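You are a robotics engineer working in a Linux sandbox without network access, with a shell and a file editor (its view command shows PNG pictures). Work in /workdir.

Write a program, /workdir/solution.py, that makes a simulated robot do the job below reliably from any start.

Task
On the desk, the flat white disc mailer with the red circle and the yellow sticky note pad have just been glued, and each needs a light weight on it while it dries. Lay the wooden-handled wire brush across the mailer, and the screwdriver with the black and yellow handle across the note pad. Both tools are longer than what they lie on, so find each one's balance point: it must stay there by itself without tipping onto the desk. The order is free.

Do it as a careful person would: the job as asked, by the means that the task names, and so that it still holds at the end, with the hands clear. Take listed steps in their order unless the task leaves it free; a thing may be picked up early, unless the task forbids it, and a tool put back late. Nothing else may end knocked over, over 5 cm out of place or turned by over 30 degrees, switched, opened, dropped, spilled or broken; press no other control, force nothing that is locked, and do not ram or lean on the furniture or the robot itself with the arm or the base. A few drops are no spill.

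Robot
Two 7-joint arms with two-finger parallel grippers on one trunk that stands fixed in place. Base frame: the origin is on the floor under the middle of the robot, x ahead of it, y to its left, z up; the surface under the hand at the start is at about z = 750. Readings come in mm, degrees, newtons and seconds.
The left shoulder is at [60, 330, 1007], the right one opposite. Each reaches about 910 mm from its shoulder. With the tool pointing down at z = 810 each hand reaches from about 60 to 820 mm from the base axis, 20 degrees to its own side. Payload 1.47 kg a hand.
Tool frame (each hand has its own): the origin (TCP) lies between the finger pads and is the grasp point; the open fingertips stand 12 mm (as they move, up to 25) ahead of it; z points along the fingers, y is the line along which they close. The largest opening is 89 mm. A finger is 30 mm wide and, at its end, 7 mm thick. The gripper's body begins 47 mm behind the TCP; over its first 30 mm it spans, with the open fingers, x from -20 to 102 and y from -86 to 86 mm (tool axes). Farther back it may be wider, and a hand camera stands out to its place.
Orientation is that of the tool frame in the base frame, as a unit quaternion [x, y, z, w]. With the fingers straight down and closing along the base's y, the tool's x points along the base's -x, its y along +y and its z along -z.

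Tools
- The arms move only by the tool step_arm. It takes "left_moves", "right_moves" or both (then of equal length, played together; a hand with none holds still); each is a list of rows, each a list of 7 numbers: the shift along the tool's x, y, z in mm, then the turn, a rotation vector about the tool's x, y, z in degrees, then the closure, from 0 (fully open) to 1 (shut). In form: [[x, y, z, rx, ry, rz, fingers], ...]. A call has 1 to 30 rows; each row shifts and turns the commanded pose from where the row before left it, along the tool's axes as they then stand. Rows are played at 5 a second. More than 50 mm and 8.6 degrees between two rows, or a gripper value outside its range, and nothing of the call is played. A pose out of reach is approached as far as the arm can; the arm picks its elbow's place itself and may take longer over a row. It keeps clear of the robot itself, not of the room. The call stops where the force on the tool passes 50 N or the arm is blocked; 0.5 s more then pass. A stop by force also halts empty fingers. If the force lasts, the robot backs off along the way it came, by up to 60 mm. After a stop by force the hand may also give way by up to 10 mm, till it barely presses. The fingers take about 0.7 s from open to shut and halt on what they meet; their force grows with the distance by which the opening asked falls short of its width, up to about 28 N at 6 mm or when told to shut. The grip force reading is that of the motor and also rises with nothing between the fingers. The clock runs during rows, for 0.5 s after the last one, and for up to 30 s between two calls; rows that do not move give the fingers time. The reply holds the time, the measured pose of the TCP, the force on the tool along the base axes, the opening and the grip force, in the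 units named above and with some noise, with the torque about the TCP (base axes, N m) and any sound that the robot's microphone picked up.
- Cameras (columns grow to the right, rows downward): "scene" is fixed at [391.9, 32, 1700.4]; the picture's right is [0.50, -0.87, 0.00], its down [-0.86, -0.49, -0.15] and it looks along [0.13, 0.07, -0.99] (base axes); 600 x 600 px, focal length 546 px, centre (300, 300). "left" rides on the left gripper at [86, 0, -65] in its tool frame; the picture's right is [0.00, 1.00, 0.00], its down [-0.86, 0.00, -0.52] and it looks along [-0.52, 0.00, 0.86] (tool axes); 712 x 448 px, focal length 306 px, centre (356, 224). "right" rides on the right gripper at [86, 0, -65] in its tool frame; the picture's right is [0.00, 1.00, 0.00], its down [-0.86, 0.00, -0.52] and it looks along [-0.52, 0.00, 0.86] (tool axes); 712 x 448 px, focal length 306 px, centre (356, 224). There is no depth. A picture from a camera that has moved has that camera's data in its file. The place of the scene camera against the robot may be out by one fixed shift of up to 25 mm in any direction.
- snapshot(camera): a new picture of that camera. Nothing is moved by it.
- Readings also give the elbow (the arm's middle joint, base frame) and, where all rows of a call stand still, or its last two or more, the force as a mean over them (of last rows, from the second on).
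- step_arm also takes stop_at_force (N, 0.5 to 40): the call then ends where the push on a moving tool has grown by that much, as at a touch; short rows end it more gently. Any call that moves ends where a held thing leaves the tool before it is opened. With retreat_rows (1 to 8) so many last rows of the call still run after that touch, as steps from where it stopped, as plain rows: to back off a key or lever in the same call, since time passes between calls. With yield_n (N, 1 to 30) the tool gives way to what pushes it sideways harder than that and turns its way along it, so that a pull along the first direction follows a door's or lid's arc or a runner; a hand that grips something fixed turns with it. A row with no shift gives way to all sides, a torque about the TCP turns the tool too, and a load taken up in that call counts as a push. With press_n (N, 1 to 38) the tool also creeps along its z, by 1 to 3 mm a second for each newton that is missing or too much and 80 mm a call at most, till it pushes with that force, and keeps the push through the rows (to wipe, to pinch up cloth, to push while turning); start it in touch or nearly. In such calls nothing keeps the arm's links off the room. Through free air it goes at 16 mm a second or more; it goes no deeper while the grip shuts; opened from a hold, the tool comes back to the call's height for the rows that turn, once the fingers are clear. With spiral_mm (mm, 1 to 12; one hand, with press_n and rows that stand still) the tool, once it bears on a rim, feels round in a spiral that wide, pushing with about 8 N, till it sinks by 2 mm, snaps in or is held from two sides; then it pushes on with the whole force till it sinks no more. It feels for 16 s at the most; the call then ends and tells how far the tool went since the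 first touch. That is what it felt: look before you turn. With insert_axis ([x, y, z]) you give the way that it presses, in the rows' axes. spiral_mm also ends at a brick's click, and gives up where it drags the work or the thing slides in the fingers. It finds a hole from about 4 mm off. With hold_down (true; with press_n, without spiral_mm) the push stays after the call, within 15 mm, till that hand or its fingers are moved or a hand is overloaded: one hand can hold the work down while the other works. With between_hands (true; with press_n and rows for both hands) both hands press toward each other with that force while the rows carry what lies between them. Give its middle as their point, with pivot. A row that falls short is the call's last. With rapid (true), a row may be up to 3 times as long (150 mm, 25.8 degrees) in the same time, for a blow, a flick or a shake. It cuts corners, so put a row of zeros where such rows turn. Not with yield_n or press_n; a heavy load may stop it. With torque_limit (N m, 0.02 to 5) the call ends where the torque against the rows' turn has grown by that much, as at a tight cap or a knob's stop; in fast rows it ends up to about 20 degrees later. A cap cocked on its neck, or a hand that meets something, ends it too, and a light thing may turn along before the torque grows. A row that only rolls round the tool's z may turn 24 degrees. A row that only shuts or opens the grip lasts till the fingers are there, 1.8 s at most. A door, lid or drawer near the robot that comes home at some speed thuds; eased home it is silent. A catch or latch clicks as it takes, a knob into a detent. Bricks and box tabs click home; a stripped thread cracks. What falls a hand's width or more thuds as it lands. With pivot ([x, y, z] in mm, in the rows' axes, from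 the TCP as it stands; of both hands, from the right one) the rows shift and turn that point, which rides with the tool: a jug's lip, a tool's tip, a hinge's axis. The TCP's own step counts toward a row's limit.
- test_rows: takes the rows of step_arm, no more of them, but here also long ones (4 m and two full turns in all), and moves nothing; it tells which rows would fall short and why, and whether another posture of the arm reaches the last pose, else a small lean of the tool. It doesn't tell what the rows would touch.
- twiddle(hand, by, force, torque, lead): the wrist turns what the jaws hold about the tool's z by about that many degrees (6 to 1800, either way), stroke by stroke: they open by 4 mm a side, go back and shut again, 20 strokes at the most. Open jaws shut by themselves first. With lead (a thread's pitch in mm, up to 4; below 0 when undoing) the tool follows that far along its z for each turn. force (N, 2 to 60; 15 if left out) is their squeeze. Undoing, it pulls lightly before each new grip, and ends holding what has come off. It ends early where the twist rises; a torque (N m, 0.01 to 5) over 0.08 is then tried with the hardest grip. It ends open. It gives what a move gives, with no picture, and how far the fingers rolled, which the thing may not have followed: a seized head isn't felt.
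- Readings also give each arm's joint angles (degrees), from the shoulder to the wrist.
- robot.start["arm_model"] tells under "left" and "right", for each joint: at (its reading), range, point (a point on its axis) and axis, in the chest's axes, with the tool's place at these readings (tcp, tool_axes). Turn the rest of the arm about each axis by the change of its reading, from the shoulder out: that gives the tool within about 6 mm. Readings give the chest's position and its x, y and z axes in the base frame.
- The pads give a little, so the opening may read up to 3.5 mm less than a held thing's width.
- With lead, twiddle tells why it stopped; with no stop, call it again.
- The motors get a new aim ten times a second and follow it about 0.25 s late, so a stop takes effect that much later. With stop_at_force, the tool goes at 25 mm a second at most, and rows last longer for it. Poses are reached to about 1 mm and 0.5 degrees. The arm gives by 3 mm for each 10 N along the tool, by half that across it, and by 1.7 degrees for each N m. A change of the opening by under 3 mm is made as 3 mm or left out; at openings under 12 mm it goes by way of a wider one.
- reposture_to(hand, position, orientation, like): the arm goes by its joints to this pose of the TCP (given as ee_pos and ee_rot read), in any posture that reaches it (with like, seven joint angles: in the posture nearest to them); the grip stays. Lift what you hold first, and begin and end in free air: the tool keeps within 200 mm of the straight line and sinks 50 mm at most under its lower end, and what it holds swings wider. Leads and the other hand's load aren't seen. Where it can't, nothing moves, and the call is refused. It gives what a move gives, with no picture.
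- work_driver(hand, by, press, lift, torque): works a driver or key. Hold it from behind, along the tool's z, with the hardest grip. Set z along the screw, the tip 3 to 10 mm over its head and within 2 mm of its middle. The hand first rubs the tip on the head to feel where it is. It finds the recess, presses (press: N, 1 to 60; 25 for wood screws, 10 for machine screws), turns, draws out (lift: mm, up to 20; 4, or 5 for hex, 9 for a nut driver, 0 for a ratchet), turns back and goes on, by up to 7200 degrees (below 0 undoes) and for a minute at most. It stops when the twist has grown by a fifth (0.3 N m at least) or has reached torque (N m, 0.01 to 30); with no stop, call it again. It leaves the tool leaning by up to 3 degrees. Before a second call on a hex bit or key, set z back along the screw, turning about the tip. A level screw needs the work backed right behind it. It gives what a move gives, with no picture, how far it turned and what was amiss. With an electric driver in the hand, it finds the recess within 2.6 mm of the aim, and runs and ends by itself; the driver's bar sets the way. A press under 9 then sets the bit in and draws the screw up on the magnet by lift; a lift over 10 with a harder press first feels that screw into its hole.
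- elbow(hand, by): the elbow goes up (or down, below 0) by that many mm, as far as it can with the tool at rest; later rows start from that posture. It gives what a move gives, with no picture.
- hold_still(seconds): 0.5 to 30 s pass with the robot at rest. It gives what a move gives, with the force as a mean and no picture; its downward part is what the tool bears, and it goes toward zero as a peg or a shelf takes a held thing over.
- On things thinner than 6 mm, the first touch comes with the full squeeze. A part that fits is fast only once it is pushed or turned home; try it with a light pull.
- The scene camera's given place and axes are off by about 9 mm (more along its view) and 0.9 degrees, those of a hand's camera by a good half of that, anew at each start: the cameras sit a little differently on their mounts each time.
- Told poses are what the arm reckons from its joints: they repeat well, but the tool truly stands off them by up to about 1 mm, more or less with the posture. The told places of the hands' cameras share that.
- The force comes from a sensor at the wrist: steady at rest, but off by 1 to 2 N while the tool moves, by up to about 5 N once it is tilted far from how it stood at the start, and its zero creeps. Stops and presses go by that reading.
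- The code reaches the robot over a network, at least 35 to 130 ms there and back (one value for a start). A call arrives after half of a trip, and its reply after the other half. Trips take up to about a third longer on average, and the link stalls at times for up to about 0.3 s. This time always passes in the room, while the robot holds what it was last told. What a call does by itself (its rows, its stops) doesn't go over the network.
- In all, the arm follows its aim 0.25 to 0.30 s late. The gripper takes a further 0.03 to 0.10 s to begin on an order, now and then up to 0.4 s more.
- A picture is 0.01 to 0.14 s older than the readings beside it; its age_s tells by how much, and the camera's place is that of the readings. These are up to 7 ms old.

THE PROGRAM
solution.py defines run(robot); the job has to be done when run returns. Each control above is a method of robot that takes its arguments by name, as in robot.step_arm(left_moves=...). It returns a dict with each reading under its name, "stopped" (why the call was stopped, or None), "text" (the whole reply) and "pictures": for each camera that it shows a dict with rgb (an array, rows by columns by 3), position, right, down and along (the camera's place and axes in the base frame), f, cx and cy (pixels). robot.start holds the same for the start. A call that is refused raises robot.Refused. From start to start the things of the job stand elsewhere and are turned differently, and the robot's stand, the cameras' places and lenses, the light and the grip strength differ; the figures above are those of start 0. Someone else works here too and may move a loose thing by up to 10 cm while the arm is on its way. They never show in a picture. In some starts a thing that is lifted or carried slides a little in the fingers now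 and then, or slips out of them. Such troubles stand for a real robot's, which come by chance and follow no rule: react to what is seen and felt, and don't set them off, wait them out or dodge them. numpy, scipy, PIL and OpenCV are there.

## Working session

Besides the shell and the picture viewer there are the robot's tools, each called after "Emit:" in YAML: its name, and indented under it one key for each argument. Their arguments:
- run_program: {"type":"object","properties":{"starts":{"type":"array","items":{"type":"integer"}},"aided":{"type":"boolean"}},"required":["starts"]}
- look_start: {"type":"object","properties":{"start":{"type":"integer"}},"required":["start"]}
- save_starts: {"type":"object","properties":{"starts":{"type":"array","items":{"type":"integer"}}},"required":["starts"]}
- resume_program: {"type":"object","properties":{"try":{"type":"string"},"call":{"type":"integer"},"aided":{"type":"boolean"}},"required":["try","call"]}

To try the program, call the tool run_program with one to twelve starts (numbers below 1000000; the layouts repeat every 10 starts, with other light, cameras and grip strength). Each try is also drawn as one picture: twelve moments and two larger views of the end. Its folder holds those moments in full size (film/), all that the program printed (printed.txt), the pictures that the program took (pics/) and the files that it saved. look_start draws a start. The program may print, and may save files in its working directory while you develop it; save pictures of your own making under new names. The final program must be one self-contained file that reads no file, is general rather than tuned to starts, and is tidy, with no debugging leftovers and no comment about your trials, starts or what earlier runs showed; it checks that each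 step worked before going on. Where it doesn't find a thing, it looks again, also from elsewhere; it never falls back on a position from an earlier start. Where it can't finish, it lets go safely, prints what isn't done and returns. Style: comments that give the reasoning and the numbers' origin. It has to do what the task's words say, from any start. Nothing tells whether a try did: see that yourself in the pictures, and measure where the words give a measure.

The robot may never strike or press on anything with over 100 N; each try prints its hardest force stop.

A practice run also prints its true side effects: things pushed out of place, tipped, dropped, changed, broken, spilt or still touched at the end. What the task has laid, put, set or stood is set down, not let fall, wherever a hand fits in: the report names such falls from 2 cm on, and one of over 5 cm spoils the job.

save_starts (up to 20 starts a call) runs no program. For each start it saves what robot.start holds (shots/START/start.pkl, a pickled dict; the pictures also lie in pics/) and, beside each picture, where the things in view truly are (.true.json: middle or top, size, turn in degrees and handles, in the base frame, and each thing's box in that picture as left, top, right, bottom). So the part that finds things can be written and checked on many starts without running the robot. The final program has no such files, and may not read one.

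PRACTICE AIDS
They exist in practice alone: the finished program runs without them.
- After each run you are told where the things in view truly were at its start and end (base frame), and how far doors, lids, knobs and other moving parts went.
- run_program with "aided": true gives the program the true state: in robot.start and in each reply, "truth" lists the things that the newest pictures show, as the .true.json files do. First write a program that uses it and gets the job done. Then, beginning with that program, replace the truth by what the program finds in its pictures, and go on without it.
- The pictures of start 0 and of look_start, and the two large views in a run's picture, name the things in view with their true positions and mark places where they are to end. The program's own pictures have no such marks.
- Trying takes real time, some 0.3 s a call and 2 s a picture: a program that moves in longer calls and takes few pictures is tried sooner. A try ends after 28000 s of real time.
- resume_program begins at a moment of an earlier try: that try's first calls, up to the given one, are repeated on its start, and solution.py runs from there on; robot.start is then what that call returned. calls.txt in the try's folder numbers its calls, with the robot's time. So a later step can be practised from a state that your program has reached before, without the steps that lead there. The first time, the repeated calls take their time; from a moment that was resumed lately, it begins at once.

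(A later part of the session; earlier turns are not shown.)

Emit:
run_program:
  starts: [11,12,13,14,15,16,19,20]
  aided: true

```text
start 11: the program ran to its end; ended at 167 s after 76 calls; force stops 0; side effects: none; picture: runs/009_start11/film.png
truly, at the start (base frame, mm): flat screwdriver middle [389.0, 116.0, 765.0], turned 81.0 degrees; sticky note pad middle [400.0, -300.0, 753.0], turned 73.0 degrees; wire brush middle [506.0, 99.0, 770.0], turned -114.0 degrees; disc mailer middle [697.0, -8.0, 756.0], turned 11.0 degrees; audio mixer guest level knob middle [533.0, -218.0, 788.0], turned to 0.0 degrees (shut 0.0, open 270.0); audio mixer deck level knob middle [533.0, -256.0, 788.0], turned to 0.0 degrees (shut 0.0, open 270.0); audio mixer mic level knob middle [533.0, -180.0, 788.0], turned to 0.0 degrees (shut 0.0, open 270.0); audio mixer computer level knob middle [533.0, -294.0, 788.0], turned to 135.0 degrees (shut 0.0, open 270.0); audio mixer guest pan knob middle [558.0, -218.0, 791.0], turned to 135.0 degrees (shut 0.0, open 270.0); audio mixer deck pan knob middle [558.0, -256.0, 791.0], turned to 135.0 degrees (shut 0.0, open 270.0); audio mixer mic pan knob middle [558.0, -180.0, 791.0], turned to 135.0 degrees (shut 0.0, open 270.0); audio mixer computer pan knob middle [558.0, -294.0, 791.0], turned to 135.0 degrees (shut 0.0, open 270.0); audio mixer guest bass knob middle [583.0, -218.0, 794.0], turned to 135.0 degrees (shut 0.0, open 270.0); audio mixer deck bass knob middle [583.0, -256.0, 794.0], turned to 135.0 degrees (shut 0.0, open 270.0); audio mixer mic bass knob middle [583.0, -180.0, 794.0], turned to 135.0 degrees (shut 0.0, open 270.0); audio mixer computer bass knob middle [583.0, -294.0, 794.0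], turned to 135.0 degrees (shut 0.0, open 270.0)
truly, at the end (base frame, mm): flat screwdriver middle [393.0, -280.0, 771.0], turned 69.0 degrees; sticky note pad middle [400.0, -300.0, 753.0], turned 73.0 degrees; wire brush middle [710.0, 26.0, 782.0], turned -110.0 degrees; disc mailer middle [697.0, -8.0, 756.0], turned 11.0 degrees; audio mixer main fader middle [559.0, -372.0, 792.0], slid to 30.0 (shut 0.0, open 60.0); audio mixer computer level knob middle [533.0, -294.0, 788.0], turned to 135.0 degrees (shut 0.0, open 270.0); audio mixer computer pan knob middle [558.0, -294.0, 791.0], turned to 135.0 degrees (shut 0.0, open 270.0); audio mixer deck level knob middle [533.0, -256.0, 788.0], turned to 0.0 degrees (shut 0.0, open 270.0); audio mixer computer bass knob middle [583.0, -294.0, 794.0], turned to 135.0 degrees (shut 0.0, open 270.0); audio mixer deck pan knob middle [558.0, -256.0, 791.0], turned to 135.0 degrees (shut 0.0, open 270.0)
truly, parts that move: audio mixer guest level knob turns from 0 (shut) to 270 (open) degrees: 0 at the start, 0 to 0 on the way, 0 at the end; audio mixer deck level knob turns from 0 (shut) to 270 (open) degrees: 0 at the start, 0 to 0 on the way, 0 at the end; audio mixer mic level knob turns from 0 (shut) to 270 (open) degrees: 0 at the start, 0 to 0 on the way, 0 at the end; audio mixer computer level knob turns from 0 (shut) to 270 (open) degrees: 135 at the start, 135 to 135 on the way, 135 at the end; audio mixer guest pan knob turns from 0 (shut) to 270 (open) degrees: 135 at the start, 135 to 135 on the way, 135 at the end; audio mixer deck pan knob turns from 0 (shut) to 270 (open) degrees: 135 at the start, 135 to 135 on the way, 135 at the end; audio mixer mic pan knob turns from 0 (shut) to 270 (open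) degrees: 135 at the start, 135 to 135 on the way, 135 at the end; audio mixer computer pan knob turns from 0 (shut) to 270 (open) degrees: 135 at the start, 135 to 135 on the way, 135 at the end
Setback: the screwdriver is no longer where it was.
Done: the screwdriver across the note pad.
Done: the wire brush across the disc mailer.

start 12: the program ran to its end; ended at 196 s after 82 calls; force stops 0; side effects: none; picture: runs/009_start12/film.png
truly, at the start (base frame, mm): flat screwdriver middle [483.0, 131.0, 765.0], turned -173.0 degrees; sticky note pad middle [469.0, -189.0, 753.0], turned -74.0 degrees; wire brush middle [803.0, 134.0, 770.0], turned -9.0 degrees; disc mailer middle [689.0, -41.0, 756.0], turned 108.0 degrees; audio mixer guest level knob middle [583.0, -218.0, 788.0], turned to 0.0 degrees (shut 0.0, open 270.0); audio mixer deck level knob middle [583.0, -256.0, 788.0], turned to 0.0 degrees (shut 0.0, open 270.0); audio mixer mic level knob middle [583.0, -180.0, 788.0], turned to 0.0 degrees (shut 0.0, open 270.0); audio mixer guest pan knob middle [608.0, -218.0, 791.0], turned to 135.0 degrees (shut 0.0, open 270.0); audio mixer deck pan knob middle [608.0, -256.0, 791.0], turned to 135.0 degrees (shut 0.0, open 270.0); audio mixer mic pan knob middle [608.0, -180.0, 791.0], turned to 135.0 degrees (shut 0.0, open 270.0); audio mixer computer level knob middle [583.0, -294.0, 788.0], turned to 135.0 degrees (shut 0.0, open 270.0); audio mixer guest bass knob middle [633.0, -218.0, 794.0], turned to 135.0 degrees (shut 0.0, open 270.0); audio mixer deck bass knob middle [633.0, -256.0, 794.0], turned to 135.0 degrees (shut 0.0, open 270.0); audio mixer computer pan knob middle [608.0, -294.0, 791.0], turned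 to 135.0 degrees (shut 0.0, open 270.0); audio mixer mic bass knob middle [633.0, -180.0, 794.0], turned to 135.0 degrees (shut 0.0, open 270.0); audio mixer guest treble knob middle [659.0, -218.0, 797.0], turned to 135.0 degrees (shut 0.0, open 270.0)
truly, at the end (base frame, mm): flat screwdriver middle [474.0, -171.0, 771.0], turned 111.0 degrees; sticky note pad middle [469.0, -189.0, 753.0], turned -74.0 degrees; wire brush middle [658.0, -25.0, 776.0], turned -11.0 degrees; disc mailer middle [689.0, -41.0, 756.0], turned 108.0 degrees; audio mixer main fader middle [609.0, -372.0, 792.0], slid to 30.0 (shut 0.0, open 60.0); audio mixer computer level knob middle [583.0, -294.0, 788.0], turned to 135.0 degrees (shut 0.0, open 270.0)
truly, parts that move: audio mixer guest level knob turns from 0 (shut) to 270 (open) degrees: 0 at the start, 0 to 0 on the way, 0 at the end; audio mixer deck level knob turns from 0 (shut) to 270 (open) degrees: 0 at the start, 0 to 0 on the way, 0 at the end; audio mixer mic level knob turns from 0 (shut) to 270 (open) degrees: 0 at the start, 0 to 0 on the way, 0 at the end; audio mixer guest pan knob turns from 0 (shut) to 270 (open) degrees: 135 at the start, 135 to 135 on the way, 135 at the end; audio mixer deck pan knob turns from 0 (shut) to 270 (open) degrees: 135 at the start, 135 to 135 on the way, 135 at the end; audio mixer mic pan knob turns from 0 (shut) to 270 (open) degrees: 135 at the start, 135 to 135 on the way, 135 at the end; audio mixer computer level knob turns from 0 (shut) to 270 (open) degrees: 135 at the start, 135 to 135 on the way, 135 at the end; audio mixer guest bass knob turns from 0 (shut) to 270 (open) degrees: 135 at the start, 135 to 135 on the way, 135 at the end
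Setback: the left hand did not arrive (stopped in row 7 (left hand): the held thing left the tool; the commanded pose is now the measured one).
Done: the screwdriver across the note pad.
Done: the wire brush across the disc mailer.

start 13: the program ran to its end; ended at 2121 s after 704 calls; force stops 0; side effects: disc mailer was pushed out of place; picture: runs/009_start13/film.png
truly, at the start (base frame, mm): flat screwdriver middle [387.0, 106.0, 765.0], turned 91.0 degrees; sticky note pad middle [351.0, -159.0, 753.0], turned -34.0 degrees; wire brush middle [629.0, 202.0, 770.0], turned 11.0 degrees; disc mailer middle [521.0, 54.0, 756.0], turned -174.0 degrees; audio mixer mic level knob middle [483.0, -130.0, 788.0], turned to 0.0 degrees (shut 0.0, open 270.0); audio mixer mic pan knob middle [508.0, -130.0, 791.0], turned to 135.0 degrees (shut 0.0, open 270.0); audio mixer guest level knob middle [483.0, -168.0, 788.0], turned to 0.0 degrees (shut 0.0, open 270.0); audio mixer mic bass knob middle [533.0, -130.0, 794.0], turned to 135.0 degrees (shut 0.0, open 270.0); audio mixer guest pan knob middle [508.0, -168.0, 791.0], turned to 135.0 degrees (shut 0.0, open 270.0); audio mixer guest bass knob middle [533.0, -168.0, 794.0], turned to 135.0 degrees (shut 0.0, open 270.0); audio mixer mic treble knob middle [559.0, -130.0, 797.0], turned to 135.0 degrees (shut 0.0, open 270.0); audio mixer deck level knob middle [483.0, -206.0, 788.0], turned to 0.0 degrees (shut 0.0, open 270.0); audio mixer deck pan knob middle [508.0, -206.0, 791.0], turned to 135.0 degrees (shut 0.0, open 270.0); audio mixer guest treble knob middle [559.0, -168.0, 797.0], turned to 135.0 degrees (shut 0.0, open 270.0); audio mixer deck bass knob middle [533.0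, -206.0, 794.0], turned to 135.0 degrees (shut 0.0, open 270.0); audio mixer mic gain knob middle [584.0, -130.0, 800.0], turned to 0.0 degrees (shut 0.0, open 270.0)
truly, at the end (base frame, mm): flat screwdriver middle [342.0, -140.0, 771.0], turned 150.0 degrees; sticky note pad middle [351.0, -158.0, 753.0], turned -34.0 degrees; wire brush middle [320.0, -3.0, 776.0], turned 19.0 degrees; disc mailer middle [363.0, -2.0, 756.0], turned -169.0 degrees; remote control power key middle [614.0, 423.0, 976.0], slid to -0.0 (shut 0.0, open 3.0); remote control input key middle [651.0, 416.0, 976.0], slid to -0.0 (shut 0.0, open 3.0); audio mixer main fader middle [509.0, -322.0, 792.0], slid to 30.0 (shut 0.0, open 60.0); audio mixer computer level knob middle [483.0, -244.0, 788.0], turned to 135.0 degrees (shut 0.0, open 270.0); remote control louder key middle [685.0, 410.0, 976.0], slid to -0.0 (shut 0.0, open 3.0); audio mixer computer pan knob middle [508.0, -244.0, 791.0], turned to 135.0 degrees (shut 0.0, open 270.0); remote control middle [685.0, 410.0, 963.0], turned 80.0 degrees; audio mixer phones knob middle [579.0, -322.0, 799.0], turned to 0.0 degrees (shut 0.0, open 270.0); audio mixer deck level knob middle [483.0, -206.0, 788.0], turned to 0.0 degrees (shut 0.0, open 270.0); audio mixer computer bass knob middle [533.0, -244.0, 794.0], turned to 135.0 degrees (shut 0.0, open 270.0); audio mixer deck pan knob middle [508.0, -206.0, 791.0], turned to 135.0 degrees (shut 0.0, open 270.0); audio mixer phantom key middle [582.0, -287.0, 796.0], slid to -0.0 (shut 0.0, open 3.0)
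truly, parts that move: audio mixer mic level knob turns from 0 (shut) to 270 (open) degrees: 0 at the start, 0 to 0 on the way, 0 at the end; audio mixer mic pan knob turns from 0 (shut) to 270 (open) degrees: 135 at the start, 135 to 135 on the way, 135 at the end; audio mixer guest level knob turns from 0 (shut) to 270 (open) degrees: 0 at the start, 0 to 0 on the way, 0 at the end; audio mixer mic bass knob turns from 0 (shut) to 270 (open) degrees: 135 at the start, 135 to 135 on the way, 135 at the end; audio mixer guest pan knob turns from 0 (shut) to 270 (open) degrees: 135 at the start, 135 to 135 on the way, 135 at the end; audio mixer guest bass knob turns from 0 (shut) to 270 (open) degrees: 135 at the start, 135 to 135 on the way, 135 at the end; audio mixer mic treble knob turns from 0 (shut) to 270 (open) degrees: 135 at the start, 135 to 135 on the way, 135 at the end; audio mixer deck level knob turns from 0 (shut) to 270 (open) degrees: 0 at the start, 0 to 0 on the way, 0 at the end
Setback: the screwdriver is no longer where it was.
Setback: the left hand did not arrive (stopped in row 6 (left hand): the held thing left the tool; the commanded pose is now the measured one).
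Setback: the fingers met something on the way down to the wire brush.
Setback: the wire brush is not seen to lie well.
Setback: the wire brush is not seen to lie well.
Setback: the wire brush is nowhere to be seen.
Setback: the wire brush is nowhere to be seen.
Setback: the wire brush is nowhere to be seen.
Setback: the wire brush is nowhere to be seen.
Setback: the wire brush is nowhere to be seen.
Setback: the wire brush is nowhere to be seen.
Setback: the wire brush is nowhere to be seen.
Setback: the wire brush is nowhere to be seen.
Setback: the wire brush is nowhere to be seen.
Setback: the wire brush is nowhere to be seen.
Setback: the wire brush is nowhere to be seen.
Setback: the wire brush is nowhere to be seen.
Setback: the wire brush is nowhere to be seen.
Setback: the wire brush is nowhere to be seen.
Setback: the wire brush is nowhere to be seen.
Setback: the wire brush is nowhere to be seen.
Setback: the wire brush is nowhere to be seen.
Setback: the wire brush is nowhere to be seen.
Done: the screwdriver across the note pad.
Not done: the wire brush across the disc mailer.

start 14: the program ran to its end; ended at 152 s after 69 calls; force stops 0; side effects: none; picture: runs/009_start14/film.png
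truly, at the start (base frame, mm): flat screwdriver middle [442.0, 39.0, 765.0], turned -110.0 degrees; sticky note pad middle [488.0, -270.0, 753.0], turned 95.0 degrees; wire brush middle [775.0, 186.0, 770.0], turned 7.0 degrees; disc mailer middle [586.0, 41.0, 756.0], turned 177.0 degrees; audio mixer computer level knob middle [583.0, -244.0, 788.0], turned to 135.0 degrees (shut 0.0, open 270.0); audio mixer computer pan knob middle [608.0, -244.0, 791.0], turned to 135.0 degrees (shut 0.0, open 270.0); audio mixer computer bass knob middle [633.0, -244.0, 794.0], turned to 135.0 degrees (shut 0.0, open 270.0); audio mixer deck level knob middle [583.0, -206.0, 788.0], turned to 0.0 degrees (shut 0.0, open 270.0); audio mixer deck pan knob middle [608.0, -206.0, 791.0], turned to 135.0 degrees (shut 0.0, open 270.0); audio mixer main fader middle [609.0, -322.0, 792.0], slid to 30.0 (shut 0.0, open 60.0); audio mixer deck bass knob middle [633.0, -206.0, 794.0], turned to 135.0 degrees (shut 0.0, open 270.0); audio mixer computer treble knob middle [659.0, -244.0, 797.0], turned to 135.0 degrees (shut 0.0, open 270.0); audio mixer deck treble knob middle [659.0, -206.0, 797.0], turned to 135.0 degrees (shut 0.0, open 270.0); audio mixer guest level knob middle [583.0, -168.0, 788.0], turned to 0.0 degrees (shut 0.0, open 270.0); audio mixer guest pan knob middle [608.0, -168.0, 791.0], turned to 135.0 degrees (shut 0.0, open 270.0); audio mixer computer gain knob middle [684.0, -244.0, 800.0], turned to 135.0 degrees (shut 0.0, open 270.0)
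truly, at the end (base frame, mm): flat screwdriver middle [479.0, -291.0, 771.0], turned -79.0 degrees; sticky note pad middle [488.0, -270.0, 753.0], turned 95.0 degrees; wire brush middle [549.0, 38.0, 782.0], turned 10.0 degrees; disc mailer middle [586.0, 41.0, 756.0], turned 177.0 degrees
truly, parts that move: audio mixer computer level knob turns from 0 (shut) to 270 (open) degrees: 135 at the start, 135 to 135 on the way, 135 at the end; audio mixer computer pan knob turns from 0 (shut) to 270 (open) degrees: 135 at the start, 135 to 135 on the way, 135 at the end; audio mixer computer bass knob turns from 0 (shut) to 270 (open) degrees: 135 at the start, 135 to 135 on the way, 135 at the end; audio mixer deck level knob turns from 0 (shut) to 270 (open) degrees: 0 at the start, 0 to 0 on the way, 0 at the end; audio mixer deck pan knob turns from 0 (shut) to 270 (open) degrees: 135 at the start, 135 to 135 on the way, 135 at the end; audio mixer main fader slides from 0 (shut) to 60 (open) mm: 30 at the start, 30 to 30 on the way, 30 at the end; audio mixer deck bass knob turns from 0 (shut) to 270 (open) degrees: 135 at the start, 135 to 135 on the way, 135 at the end; audio mixer computer treble knob turns from 0 (shut) to 270 (open) degrees: 135 at the start, 135 to 135 on the way, 135 at the end
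Done: the screwdriver across the note pad.
Done: the wire brush across the disc mailer.

start 15: the program ran to its end; ended at 819 s after 315 calls; force stops 0; side effects: note pad was pushed out of place; picture: runs/009_start15/film.png
truly, at the start (base frame, mm): flat screwdriver middle [339.0, 66.0, 765.0], turned -70.0 degrees; sticky note pad middle [428.0, -96.0, 753.0], turned 98.0 degrees; wire brush middle [624.0, 147.0, 770.0], turned -6.0 degrees; disc mailer middle [597.0, -41.0, 756.0], turned 97.0 degrees; audio mixer mic level knob middle [483.0, -180.0, 788.0], turned to 0.0 degrees (shut 0.0, open 270.0); audio mixer mic pan knob middle [508.0, -180.0, 791.0], turned to 135.0 degrees (shut 0.0, open 270.0); remote control power key middle [614.0, 373.0, 976.0], slid to -0.0 (shut 0.0, open 3.0); audio mixer mic bass knob middle [533.0, -180.0, 794.0], turned to 135.0 degrees (shut 0.0, open 270.0); audio mixer guest level knob middle [483.0, -218.0, 788.0], turned to 0.0 degrees (shut 0.0, open 270.0); audio mixer guest pan knob middle [508.0, -218.0, 791.0], turned to 135.0 degrees (shut 0.0, open 270.0); audio mixer mic treble knob middle [559.0, -180.0, 797.0], turned to 135.0 degrees (shut 0.0, open 270.0); audio mixer guest bass knob middle [533.0, -218.0, 794.0], turned to 135.0 degrees (shut 0.0, open 270.0); audio mixer deck level knob middle [483.0, -256.0, 788.0], turned to 0.0 degrees (shut 0.0, open 270.0); audio mixer guest treble knob middle [559.0, -218.0, 797.0], turned to 135.0 degrees (shut 0.0, open 270.0); audio mixer mic gain knob middle [584.0, -180.0, 800.0], turned to 0.0 degrees (shut 0.0, open 270.0); audio mixer deck pan knob middle [508.0, -256.0, 791.0], turned to 135.0 degrees (shut 0.0, open 270.0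)
truly, at the end (base frame, mm): flat screwdriver middle [351.0, -275.0, 771.0], turned -106.0 degrees; sticky note pad middle [367.0, -263.0, 753.0], turned 68.0 degrees; wire brush middle [612.0, 63.0, 770.0], turned -5.0 degrees; disc mailer middle [597.0, -41.0, 756.0], turned 97.0 degrees; remote control power key middle [614.0, 373.0, 976.0], slid to -0.0 (shut 0.0, open 3.0); audio mixer main fader middle [509.0, -372.0, 792.0], slid to 30.0 (shut 0.0, open 60.0); audio mixer computer level knob middle [483.0, -294.0, 788.0], turned to 135.0 degrees (shut 0.0, open 270.0); remote control input key middle [651.0, 366.0, 976.0], slid to -0.0 (shut 0.0, open 3.0); audio mixer computer pan knob middle [508.0, -294.0, 791.0], turned to 135.0 degrees (shut 0.0, open 270.0); audio mixer deck level knob middle [483.0, -256.0, 788.0], turned to 0.0 degrees (shut 0.0, open 270.0); audio mixer computer bass knob middle [533.0, -294.0, 794.0], turned to 135.0 degrees (shut 0.0, open 270.0); audio mixer deck pan knob middle [508.0, -256.0, 791.0], turned to 135.0 degrees (shut 0.0, open 270.0); audio mixer phones knob middle [579.0, -372.0, 799.0], turned to 0.0 degrees (shut 0.0, open 270.0); audio mixer guest level knob middle [483.0, -218.0, 788.0], turned to 0.0 degrees (shut 0.0, open 270.0); audio mixer computer treble knob middle [559.0, -294.0, 797.0], turned to 135.0 degrees (shut 0.0, open 270.0); remote control louder key middle [685.0, 360.0, 976.0], slid to -0.0 (shut 0.0, open 3.0)
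truly, parts that move: audio mixer mic level knob turns from 0 (shut) to 270 (open) degrees: 0 at the start, 0 to 0 on the way, 0 at the end; audio mixer mic pan knob turns from 0 (shut) to 270 (open) degrees: 135 at the start, 135 to 135 on the way, 135 at the end; remote control power key slides from 0 (shut) to 3 (open) mm: -0 at the start, -0 to -0 on the way, -0 at the end; audio mixer mic bass knob turns from 0 (shut) to 270 (open) degrees: 135 at the start, 135 to 135 on the way, 135 at the end; audio mixer guest level knob turns from 0 (shut) to 270 (open) degrees: 0 at the start, 0 to 0 on the way, 0 at the end; audio mixer guest pan knob turns from 0 (shut) to 270 (open) degrees: 135 at the start, 135 to 135 on the way, 135 at the end; audio mixer mic treble knob turns from 0 (shut) to 270 (open) degrees: 135 at the start, 135 to 135 on the way, 135 at the end; audio mixer guest bass knob turns from 0 (shut) to 270 (open) degrees: 135 at the start, 135 to 135 on the way, 135 at the end
Setback: the left hand did not arrive (stopped in row 6 (left hand): the held thing left the tool; the commanded pose is now the measured one).
Setback: the left hand did not arrive (stopped in row 5 (left hand): the held thing left the tool; the commanded pose is now the measured one).
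Setback: the wire brush is no longer where it was.
Setback: the wire brush is no longer where it was.
Setback: the wire brush is no longer where it was.
Setback: the wire brush is no longer where it was.
Setback: the wire brush is no longer where it was.
Setback: the wire brush is no longer where it was.
Setback: the wire brush is no longer where it was.
Setback: the wire brush is no longer where it was.
Setback: the wire brush is no longer where it was.
Setback: the wire brush is no longer where it was.
Setback: the wire brush is no longer where it was.
Setback: the wire brush is no longer where it was.
Setback: the wire brush is no longer where it was.
Setback: the wire brush is no longer where it was.
Setback: the wire brush is no longer where it was.
Setback: the wire brush is no longer where it was.
Setback: the wire brush is no longer where it was.
Setback: the wire brush is no longer where it was.
Setback: the wire brush is no longer where it was.
Setback: the wire brush is no longer where it was.
Setback: the wire brush is no longer where it was.
Done: the screwdriver across the note pad.
Not done: the wire brush across the disc mailer.

start 16: the program ran to its end; ended at 156 s after 67 calls; force stops 0; side effects: none; picture: runs/009_start16/film.png
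truly, at the start (base frame, mm): flat screwdriver middle [396.0, -21.0, 765.0], turned 79.0 degrees; sticky note pad middle [446.0, -320.0, 753.0], turned -62.0 degrees; wire brush middle [719.0, 117.0, 770.0], turned -179.0 degrees; disc mailer middle [599.0, -67.0, 756.0], turned 36.0 degrees; audio mixer guest level knob middle [533.0, -268.0, 788.0], turned to 0.0 degrees (shut 0.0, open 270.0); audio mixer deck level knob middle [533.0, -306.0, 788.0], turned to 0.0 degrees (shut 0.0, open 270.0); audio mixer guest pan knob middle [558.0, -268.0, 791.0], turned to 135.0 degrees (shut 0.0, open 270.0); audio mixer mic level knob middle [533.0, -230.0, 788.0], turned to 0.0 degrees (shut 0.0, open 270.0); audio mixer deck pan knob middle [558.0, -306.0, 791.0], turned to 135.0 degrees (shut 0.0, open 270.0); audio mixer mic pan knob middle [558.0, -230.0, 791.0], turned to 135.0 degrees (shut 0.0, open 270.0); audio mixer computer level knob middle [533.0, -344.0, 788.0], turned to 135.0 degrees (shut 0.0, open 270.0); audio mixer guest bass knob middle [583.0, -268.0, 794.0], turned to 135.0 degrees (shut 0.0, open 270.0); audio mixer deck bass knob middle [583.0, -306.0, 794.0], turned to 135.0 degrees (shut 0.0, open 270.0); audio mixer computer pan knob middle [558.0, -344.0, 791.0], turned to 135.0 degrees (shut 0.0, open 270.0); audio mixer mic bass knob middle [583.0, -230.0, 794.0], turned to 135.0 degrees (shut 0.0, open 270.0); audio mixer guest treble knob middle [609.0, -268.0, 797.0], turned to 135.0 degrees (shut 0.0, open 270.0)
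truly, at the end (base frame, mm): flat screwdriver middle [463.0, -326.0, 771.0], turned -78.0 degrees; sticky note pad middle [446.0, -320.0, 753.0], turned -62.0 degrees; wire brush middle [636.0, -68.0, 782.0], turned 180.0 degrees; disc mailer middle [599.0, -67.0, 756.0], turned 36.0 degrees; audio mixer computer level knob middle [533.0, -344.0, 788.0], turned to 135.0 degrees (shut 0.0, open 270.0); audio mixer main fader middle [559.0, -422.0, 792.0], slid to 30.0 (shut 0.0, open 60.0); audio mixer deck level knob middle [533.0, -306.0, 788.0], turned to 0.0 degrees (shut 0.0, open 270.0); audio mixer computer pan knob middle [558.0, -344.0, 791.0], turned to 135.0 degrees (shut 0.0, open 270.0); audio mixer deck pan knob middle [558.0, -306.0, 791.0], turned to 135.0 degrees (shut 0.0, open 270.0); audio mixer guest level knob middle [533.0, -268.0, 788.0], turned to 0.0 degrees (shut 0.0, open 270.0); audio mixer computer bass knob middle [583.0, -344.0, 794.0], turned to 135.0 degrees (shut 0.0, open 270.0); audio mixer guest pan knob middle [558.0, -268.0, 791.0], turned to 135.0 degrees (shut 0.0, open 270.0); audio mixer deck bass knob middle [583.0, -306.0, 794.0], turned to 135.0 degrees (shut 0.0, open 270.0); audio mixer mic level knob middle [533.0, -230.0, 788.0], turned to 0.0 degrees (shut 0.0, open 270.0); audio mixer computer treble knob middle [609.0, -344.0, 797.0], turned to 135.0 degrees (shut 0.0, open 270.0); audio mixer phones knob middle [629.0, -422.0, 799.0], turned to 0.0 degrees (shut 0.0, open 270.0)
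truly, parts that move: audio mixer guest level knob turns from 0 (shut) to 270 (open) degrees: 0 at the start, 0 to 0 on the way, 0 at the end; audio mixer deck level knob turns from 0 (shut) to 270 (open) degrees: 0 at the start, 0 to 0 on the way, 0 at the end; audio mixer guest pan knob turns from 0 (shut) to 270 (open) degrees: 135 at the start, 135 to 135 on the way, 135 at the end; audio mixer mic level knob turns from 0 (shut) to 270 (open) degrees: 0 at the start, 0 to 0 on the way, 0 at the end; audio mixer deck pan knob turns from 0 (shut) to 270 (open) degrees: 135 at the start, 135 to 135 on the way, 135 at the end; audio mixer mic pan knob turns from 0 (shut) to 270 (open) degrees: 135 at the start, 135 to 135 on the way, 135 at the end; audio mixer computer level knob turns from 0 (shut) to 270 (open) degrees: 135 at the start, 135 to 135 on the way, 135 at the end; audio mixer guest bass knob turns from 0 (shut) to 270 (open) degrees: 135 at the start, 135 to 135 on the way, 135 at the end
Done: the screwdriver across the note pad.
Done: the wire brush across the disc mailer.

start 19: the program ran to its end; ended at 149 s after 68 calls; force stops 0; side effects: none; picture: runs/009_start19/film.png
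truly, at the start (base frame, mm): flat screwdriver middle [420.0, 30.0, 765.0], turned 90.0 degrees; sticky note pad middle [437.0, -184.0, 753.0], turned -26.0 degrees; wire brush middle [729.0, 125.0, 770.0], turned -179.0 degrees; disc mailer middle [643.0, -13.0, 756.0], turned 149.0 degrees; audio mixer mic level knob middle [533.0, -180.0, 788.0], turned to 0.0 degrees (shut 0.0, open 270.0); audio mixer guest level knob middle [533.0, -218.0, 788.0], turned to 0.0 degrees (shut 0.0, open 270.0); audio mixer mic pan knob middle [558.0, -180.0, 791.0], turned to 135.0 degrees (shut 0.0, open 270.0); audio mixer guest pan knob middle [558.0, -218.0, 791.0], turned to 135.0 degrees (shut 0.0, open 270.0); audio mixer mic bass knob middle [583.0, -180.0, 794.0], turned to 135.0 degrees (shut 0.0, open 270.0); audio mixer deck level knob middle [533.0, -256.0, 788.0], turned to 0.0 degrees (shut 0.0, open 270.0); audio mixer guest bass knob middle [583.0, -218.0, 794.0], turned to 135.0 degrees (shut 0.0, open 270.0); audio mixer deck pan knob middle [558.0, -256.0, 791.0], turned to 135.0 degrees (shut 0.0, open 270.0); audio mixer mic treble knob middle [609.0, -180.0, 797.0], turned to 135.0 degrees (shut 0.0, open 270.0); audio mixer computer level knob middle [533.0, -294.0, 788.0], turned to 135.0 degrees (shut 0.0, open 270.0); audio mixer deck bass knob middle [583.0, -256.0, 794.0], turned to 135.0 degrees (shut 0.0, open 270.0); audio mixer guest treble knob middle [609.0, -218.0, 797.0], turned to 135.0 degrees (shut 0.0, open 270.0)
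truly, at the end (base frame, mm): flat screwdriver middle [453.0, -187.0, 771.0], turned -68.0 degrees; sticky note pad middle [437.0, -184.0, 753.0], turned -26.0 degrees; wire brush middle [679.0, -13.0, 782.0], turned 180.0 degrees; disc mailer middle [643.0, -13.0, 756.0], turned 149.0 degrees; audio mixer main fader middle [559.0, -372.0, 792.0], slid to 30.0 (shut 0.0, open 60.0); audio mixer computer level knob middle [533.0, -294.0, 788.0], turned to 135.0 degrees (shut 0.0, open 270.0); audio mixer computer pan knob middle [558.0, -294.0, 791.0], turned to 135.0 degrees (shut 0.0, open 270.0); audio mixer deck level knob middle [533.0, -256.0, 788.0], turned to 0.0 degrees (shut 0.0, open 270.0); audio mixer computer bass knob middle [583.0, -294.0, 794.0], turned to 135.0 degrees (shut 0.0, open 270.0); audio mixer deck pan knob middle [558.0, -256.0, 791.0], turned to 135.0 degrees (shut 0.0, open 270.0)
truly, parts that move: audio mixer mic level knob turns from 0 (shut) to 270 (open) degrees: 0 at the start, 0 to 0 on the way, 0 at the end; audio mixer guest level knob turns from 0 (shut) to 270 (open) degrees: 0 at the start, 0 to 0 on the way, 0 at the end; audio mixer mic pan knob turns from 0 (shut) to 270 (open) degrees: 135 at the start, 135 to 135 on the way, 135 at the end; audio mixer guest pan knob turns from 0 (shut) to 270 (open) degrees: 135 at the start, 135 to 135 on the way, 135 at the end; audio mixer mic bass knob turns from 0 (shut) to 270 (open) degrees: 135 at the start, 135 to 135 on the way, 135 at the end; audio mixer deck level knob turns from 0 (shut) to 270 (open) degrees: 0 at the start, 0 to 0 on the way, 0 at the end; audio mixer guest bass knob turns from 0 (shut) to 270 (open) degrees: 135 at the start, 135 to 135 on the way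, 135 at the end; audio mixer deck pan knob turns from 0 (shut) to 270 (open) degrees: 135 at the start, 135 to 135 on the way, 135 at the end
Done: the screwdriver across the note pad.
Done: the wire brush across the disc mailer.

start 20: the program ran to its end; ended at 187 s after 87 calls; force stops 0; side effects: none; picture: runs/009_start20/film.png
truly, at the start (base frame, mm): flat screwdriver middle [469.0, 165.0, 765.0], turned 92.0 degrees; sticky note pad middle [448.0, -13.0, 753.0], turned -44.0 degrees; wire brush middle [742.0, 184.0, 770.0], turned -10.0 degrees; disc mailer middle [712.0, 30.0, 756.0], turned 116.0 degrees; audio mixer mic level knob middle [583.0, -130.0, 788.0], turned to 0.0 degrees (shut 0.0, open 270.0); audio mixer guest level knob middle [583.0, -168.0, 788.0], turned to 0.0 degrees (shut 0.0, open 270.0); audio mixer mic pan knob middle [608.0, -130.0, 791.0], turned to 135.0 degrees (shut 0.0, open 270.0); audio mixer deck level knob middle [583.0, -206.0, 788.0], turned to 0.0 degrees (shut 0.0, open 270.0); audio mixer guest pan knob middle [608.0, -168.0, 791.0], turned to 135.0 degrees (shut 0.0, open 270.0); audio mixer mic bass knob middle [633.0, -130.0, 794.0], turned to 135.0 degrees (shut 0.0, open 270.0); audio mixer deck pan knob middle [608.0, -206.0, 791.0], turned to 135.0 degrees (shut 0.0, open 270.0); audio mixer computer level knob middle [583.0, -244.0, 788.0], turned to 135.0 degrees (shut 0.0, open 270.0); audio mixer guest bass knob middle [633.0, -168.0, 794.0], turned to 135.0 degrees (shut 0.0, open 270.0); audio mixer computer pan knob middle [608.0, -244.0, 791.0], turned to 135.0 degrees (shut 0.0, open 270.0); audio mixer deck bass knob middle [633.0, -206.0, 794.0], turned to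 135.0 degrees (shut 0.0, open 270.0); audio mixer mic treble knob middle [659.0, -130.0, 797.0], turned to 135.0 degrees (shut 0.0, open 270.0)
truly, at the end (base frame, mm): flat screwdriver middle [445.0, 9.0, 771.0], turned 139.0 degrees; sticky note pad middle [448.0, -13.0, 753.0], turned -44.0 degrees; wire brush middle [684.0, 30.0, 782.0], turned -10.0 degrees; disc mailer middle [712.0, 27.0, 756.0], turned 116.0 degrees
truly, parts that move: audio mixer mic level knob turns from 0 (shut) to 270 (open) degrees: 0 at the start, 0 to 0 on the way, 0 at the end; audio mixer guest level knob turns from 0 (shut) to 270 (open) degrees: 0 at the start, 0 to 0 on the way, 0 at the end; audio mixer mic pan knob turns from 0 (shut) to 270 (open) degrees: 135 at the start, 135 to 135 on the way, 135 at the end; audio mixer deck level knob turns from 0 (shut) to 270 (open) degrees: 0 at the start, 0 to 0 on the way, 0 at the end; audio mixer guest pan knob turns from 0 (shut) to 270 (open) degrees: 135 at the start, 135 to 135 on the way, 135 at the end; audio mixer mic bass knob turns from 0 (shut) to 270 (open) degrees: 135 at the start, 135 to 135 on the way, 135 at the end; audio mixer deck pan knob turns from 0 (shut) to 270 (open) degrees: 135 at the start, 135 to 135 on the way, 135 at the end; audio mixer computer level knob turns from 0 (shut) to 270 (open) degrees: 135 at the start, 135 to 135 on the way, 135 at the end
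Setback: the left hand did not arrive (stopped in row 7 (left hand): the held thing left the tool; the commanded pose is now the measured one).
Done: the screwdriver across the note pad.
Done: the wire brush across the disc mailer.
```

```bash
cd /workdir && python3 dev/digest.py '009*'
```

```text
009_start11 curl looks 2 sights 2 | MOVED screwdriver [ 14. -80.   0.] yaw -1 tilt 0 after inspect/look_down/move; 8:pick_up screwdriver None; MOVED brush [ 1. -1. 25.] yaw 0 tilt 0 after pick_up/grip; touch z804.0; True [ 0. -0.5 12.; MOVED screwdriver [-1.  0. 26.] yaw 0 tilt 1 after pick_up/grip; touch z784.5; True [ 3.1 13. 6.
009_start12 curl looks 1 sights 3 | MOVED screwdriver [ 0.  0. 26.] yaw 0 tilt 0 after pick_up/grip; 9:bring/sight_base note None; touch z785.3; True [-3.4 11.5 6.; 15:pick_up wire s=0.52 e=5 a=1; MOVED brush [ 0.  0. 24.] yaw 0 tilt 0 after pick_up/grip; STOP@124.4 bring/carry/move  the held thing left the ; 18:inspect wire s=0.40 e=8 a=0; 19:pick_up wire s=0.37 e=9 a=0; MOVED brush [0. 2. 1.] yaw -1 tilt 86 after pick_up/lower; MOVED brush [ 1. -1. 24.] yaw 1 tilt 86 after pick_up/grip; touch z790.9; 21:verify wire s=0.34 e=8 a=1; True [-1.6 -1.5 12.
009_start13 curl looks 3 sights 8 | MOVED screwdriver [-57. -68.   0.] yaw 4 tilt 0 after inspect/look_down/move; 9:pick_up screwdriver None; MOVED brush [ 14. -40.  -1.] yaw 17 tilt 85 after pick_up/grip; STOP@85.2 bring/carry/move  the held thing left the ; MOVED screwdriver [ 1. -1. 24.] yaw 0 tilt 1 after pick_up/grip; 19:bring/sight_base note None; SLIDE screwdriver [-0. -0. -0.] tilt 6; touch z785.6; True [-5. 11.6 6.; 24:inspect wire s=0.30 e=8 a=0; 25:pick_up wire s=0.28 e=22 a=177; 26:pick_up wire s=0.31 e=19 a=177; MOVED brush [ 5. -4.  0.] yaw -4 tilt 84 after pick_up/move; STOP@201.4 pick_up/lower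  the force on the tool ch; 29:inspect wire s=0.31 e=9 a=0; 30:pick_up wire s=0.31 e=8 a=0; MOVED brush [0. 2. 0.] yaw -2 tilt 86 after pick_up/lower; MOVED brush [ 1. -1. 26.] yaw 0 tilt 86 after pick_up/grip; 31:bring/sight_base disc None; SLIDE mailer [ 17. -45.   0.] tilt 0; 34:bring/sight_base disc None; SLIDE brush [-0. -0.  4.] tilt 90; 35:bring/sight_base disc s=0.27 e=2 a=1; touch z790.2; touch z790.1; SLIDE brush [ 1. -2.  0.] tilt 83; 36:verify wire s=0.40 e=7 a=1; 36:verify disc None; 39:inspect wire s=0.39 e=7 a=1; 40:pick_up wire s=0.34 e=10 a=0; MOVED brush [-1.  2.  1.] yaw -2 tilt 86 after pick_up/lower; MOVED brush [ 0.  0. 25.] yaw 0 tilt 87 after pick_up/grip; touch z790.8; SLIDE brush [ 0. -1.  1.] tilt 83; 42:verify wire s=0.25 e=8 a=0; True [ 4.9 -1.8 12.; 43:survey/scene wire s=0.29 e=427 a=108; 44:verify wire None; 44:verify disc None; 46:inspect wire None; 47:inspect wire None; 48:inspect wire None; 49:inspect wire None; 50:inspect wire None; 51:inspect wire s=0.31 e=13 a=0; 52:inspect wire None; 53:inspect wire None; 54:survey/scene wire s=0.28 e=426 a=108; 56:inspect wire None; 57:inspect wire None; 58:inspect wire None; 59:inspect wire None; 60:inspect wire None; 61:inspect wire s=0.31 e=11 a=0; 62:inspect wire None; 63:inspect wire None; 64:survey/scene wire s=0.29 e=427 a=108; 66:inspect wire None; 67:inspect wire None; 68:inspect wire None; 69:inspect wire None; 70:inspect wire None; 71:inspect wire s=0.31 e=11 a=0; 72:inspect wire None; 73:inspect wire None; 74:survey/scene wire s=0.28 e=426 a=108; 76:inspect wire None; 77:inspect wire None; 78:inspect wire None; 79:inspect wire None; 80:inspect wire None; 81:inspect wire s=0.31 e=13 a=0; 82:inspect wire None; 83:inspect wire None; 84:survey/scene wire s=0.28 e=426 a=108; 86:inspect wire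 None; 87:inspect wire None; 88:inspect wire None; 89:inspect wire None; 90:inspect wire None; 91:inspect wire s=0.31 e=10 a=0; 92:inspect wire None; 93:inspect wire None; 94:survey/scene wire s=0.28 e=426 a=108; 96:inspect wire None; 97:inspect wire None; 98:inspect wire None; 99:inspect wire None; 100:inspect wire None; 101:inspect wire s=0.31 e=13 a=0; 102:inspect wire None; 103:inspect wire None; 104:survey/scene wire s=0.29 e=427 a=108; 106:inspect wire None; 107:inspect wire None; 108:inspect wire None; 109:inspect wire None; 110:inspect wire None; 111:inspect wire s=0.31 e=10 a=0; 112:inspect wire None; 113:inspect wire None; 114:survey/scene wire s=0.29 e=427 a=108; 116:inspect wire None; 117:inspect wire None; 118:inspect wire None; 119:inspect wire None; 120:inspect wire None; 121:inspect wire s=0.31 e=13 a=0; 122:inspect wire None; 123:inspect wire None; 124:survey/scene wire s=0.29 e=427 a=108; 126:inspect wire None; 127:inspect wire None; 128:inspect wire None; 129:inspect wire None; 130:inspect wire None; 131:inspect wire s=0.31 e=13 a=0; 132:inspect wire None; 133:inspect wire None; 134:survey/scene wire s=0.29 e=427 a=108; 136:inspect wire None; 137:inspect wire None; 138:inspect wire None; 139:inspect wire None; 140:inspect wire None; 141:inspect wire s=0.31 e=11 a=0; 142:inspect wire None; 143:inspect wire None; 144:survey/scene wire s=0.28 e=426 a=108; 146:inspect wire None; 147:inspect wire None; 148:inspect wire None; 149:inspect wire None; 150:inspect wire None; 151:inspect wire s=0.31 e=11 a=0; 152:inspect wire None; 153:inspect wire None; 154:survey/scene wire s=0.28 e=426 a=108; 156:inspect wire None; 157:inspect wire None; 158:inspect wire None; 159:inspect wire None; 160:inspect wire None; 161:inspect wire s=0.31 e=13 a=0; 162:inspect wire None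; 163:inspect wire None; 164:survey/scene wire s=0.29 e=427 a=108; 166:inspect wire None; 167:inspect wire None; 168:inspect wire None; 169:inspect wire None; 170:inspect wire None; 171:inspect wire s=0.31 e=12 a=0; 172:inspect wire None; 173:inspect wire None; 174:survey/scene wire s=0.29 e=427 a=108; 176:inspect wire None; 177:inspect wire None; 178:inspect wire None; 179:inspect wire None; 180:inspect wire None; 181:inspect wire s=0.32 e=11 a=0; 182:inspect wire None; 183:inspect wire None; 184:survey/scene wire s=0.29 e=427 a=108; 186:inspect wire None; 187:inspect wire None; 188:inspect wire None; 189:inspect wire None; 190:inspect wire None; 191:inspect wire s=0.31 e=13 a=0; 192:inspect wire None; 193:inspect wire None; 194:survey/scene wire s=0.29 e=427 a=108; 196:inspect wire None; 197:inspect wire None; 198:inspect wire None; 199:inspect wire None; 200:inspect wire None; 201:inspect wire s=0.31 e=13 a=0; 202:inspect wire None; 203:inspect wire None; 204:survey/scene wire s=0.29 e=427 a=108; 206:inspect wire None; 207:inspect wire None; 208:inspect wire None; 209:inspect wire None; 210:inspect wire None; 211:inspect wire s=0.31 e=13 a=0; 212:inspect wire None; 213:inspect wire None; 214:survey/scene wire s=0.29 e=427 a=108; 216:inspect wire None; 217:inspect wire None; 218:inspect wire None; 219:inspect wire None; 220:inspect wire None; 221:inspect wire s=0.32 e=11 a=0; 222:inspect wire None; 223:inspect wire None; 224:survey/scene wire s=0.29 e=427 a=108
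009_start14 curl looks 1 sights 3 | MOVED screwdriver [28. 61.  0.] yaw 0 tilt 0 after inspect/look_down/move; MOVED screwdriver [ 8. 16.  0.] yaw 0 tilt 0 after pick_up/move; MOVED screwdriver [-1.  0. 30.] yaw -1 tilt 0 after pick_up/grip; 11:bring/sight_base note None; touch z785.6; True [-6.5 10.5 6.; MOVED brush [ 0.  0. 25.] yaw 0 tilt 0 after pick_up/grip; touch z804.2; True [-0.2 -3.5 12.
009_start15 curl looks 2 sights 3 | MOVED screwdriver [75. 32.  0.] yaw -2 tilt 0 after pick_up/move; MOVED screwdriver [0. 2. 6.] yaw 0 tilt 11 after pick_up/grip; 10:bring/sight_base note None; SLIDE note [ 20. -35.   2.] tilt 0; 11:bring/sight_base note None; SLIDE screwdriver [-6. -7. 38.] tilt 0; STOP@75.0 bring/sight_base/carry/move  the held thing left the ; MOVED brush [ 0.  0. 24.] yaw 1 tilt 0 after pick_up/grip; STOP@110.8 bring/carry/move  the held thing left the ; MOVED screwdriver [ 0.  1. 25.] yaw 0 tilt 1 after pick_up/grip; touch z784.8; True [-3.9 11.7 6.; 26:pick_up wire None; 30:pick_up wire None; 34:pick_up wire None; 38:pick_up wire None; 41:inspect wire s=0.27 e=4 a=1; 42:pick_up wire None; 45:inspect wire s=0.27 e=3 a=1; 46:pick_up wire None; 49:inspect wire s=0.26 e=3 a=1; 50:pick_up wire None; 54:pick_up wire None; 58:pick_up wire None; 62:pick_up wire None; 66:pick_up wire None; 69:inspect wire s=0.27 e=2 a=2; 70:pick_up wire None; 73:inspect wire s=0.27 e=4 a=1; 74:pick_up wire None; 77:inspect wire s=0.27 e=4 a=2; 78:pick_up wire None; 82:pick_up wire None; 86:pick_up wire None; 90:pick_up wire None; 94:pick_up wire None; 97:inspect wire s=0.27 e=3 a=1; 98:pick_up wire None; 102:pick_up wire None; 105:inspect wire s=0.27 e=3 a=2; 106:pick_up wire None
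009_start16 curl looks 1 sights 2 | 6:find_curl note s=0.38 e=5 a=1; MOVED screwdriver [ 1. -2. 25.] yaw 0 tilt 1 after pick_up/grip; touch z786.1; 10:verify screwdriver s=0.31 e=6 a=1; True [ 0.5 15. 6.; MOVED brush [-54. -44.   0.] yaw 358 tilt 0 after inspect/look_down/move; MOVED brush [ 0.  0. 24.] yaw 0 tilt 1 after pick_up/grip; touch z804.0; True [-1.3 -0.4 12.
009_start19 curl looks 1 sights 2 | MOVED screwdriver [ 0.  0. 25.] yaw -1 tilt 2 after pick_up/grip; touch z784.9; True [ 6.6 13.7 6.; MOVED brush [-2.  1. 25.] yaw 0 tilt 0 after pick_up/grip; touch z804.1; True [ 1. -0.3 12.
009_start20 curl looks 1 sights 3 | MOVED screwdriver [ 0.  0. 24.] yaw 0 tilt 1 after pick_up/grip; 9:bring/sight_base note None; touch z785.3; True [-4.4 14.2 6.; MOVED brush [-77.  19.   0.] yaw -1 tilt 0 after inspect/look_down/move; MOVED brush [ 0.  1. 24.] yaw 0 tilt 0 after pick_up/grip; STOP@118.9 bring/carry/move  the held thing left the ; SLIDE brush [ 0. -7.  0.] tilt 14; 21:pick_up wire s=0.38 e=5 a=1; MOVED brush [ 0.  0. 24.] yaw 0 tilt 14 after pick_up/grip; touch z804.5; True [-7.7 -5.8 12.
```

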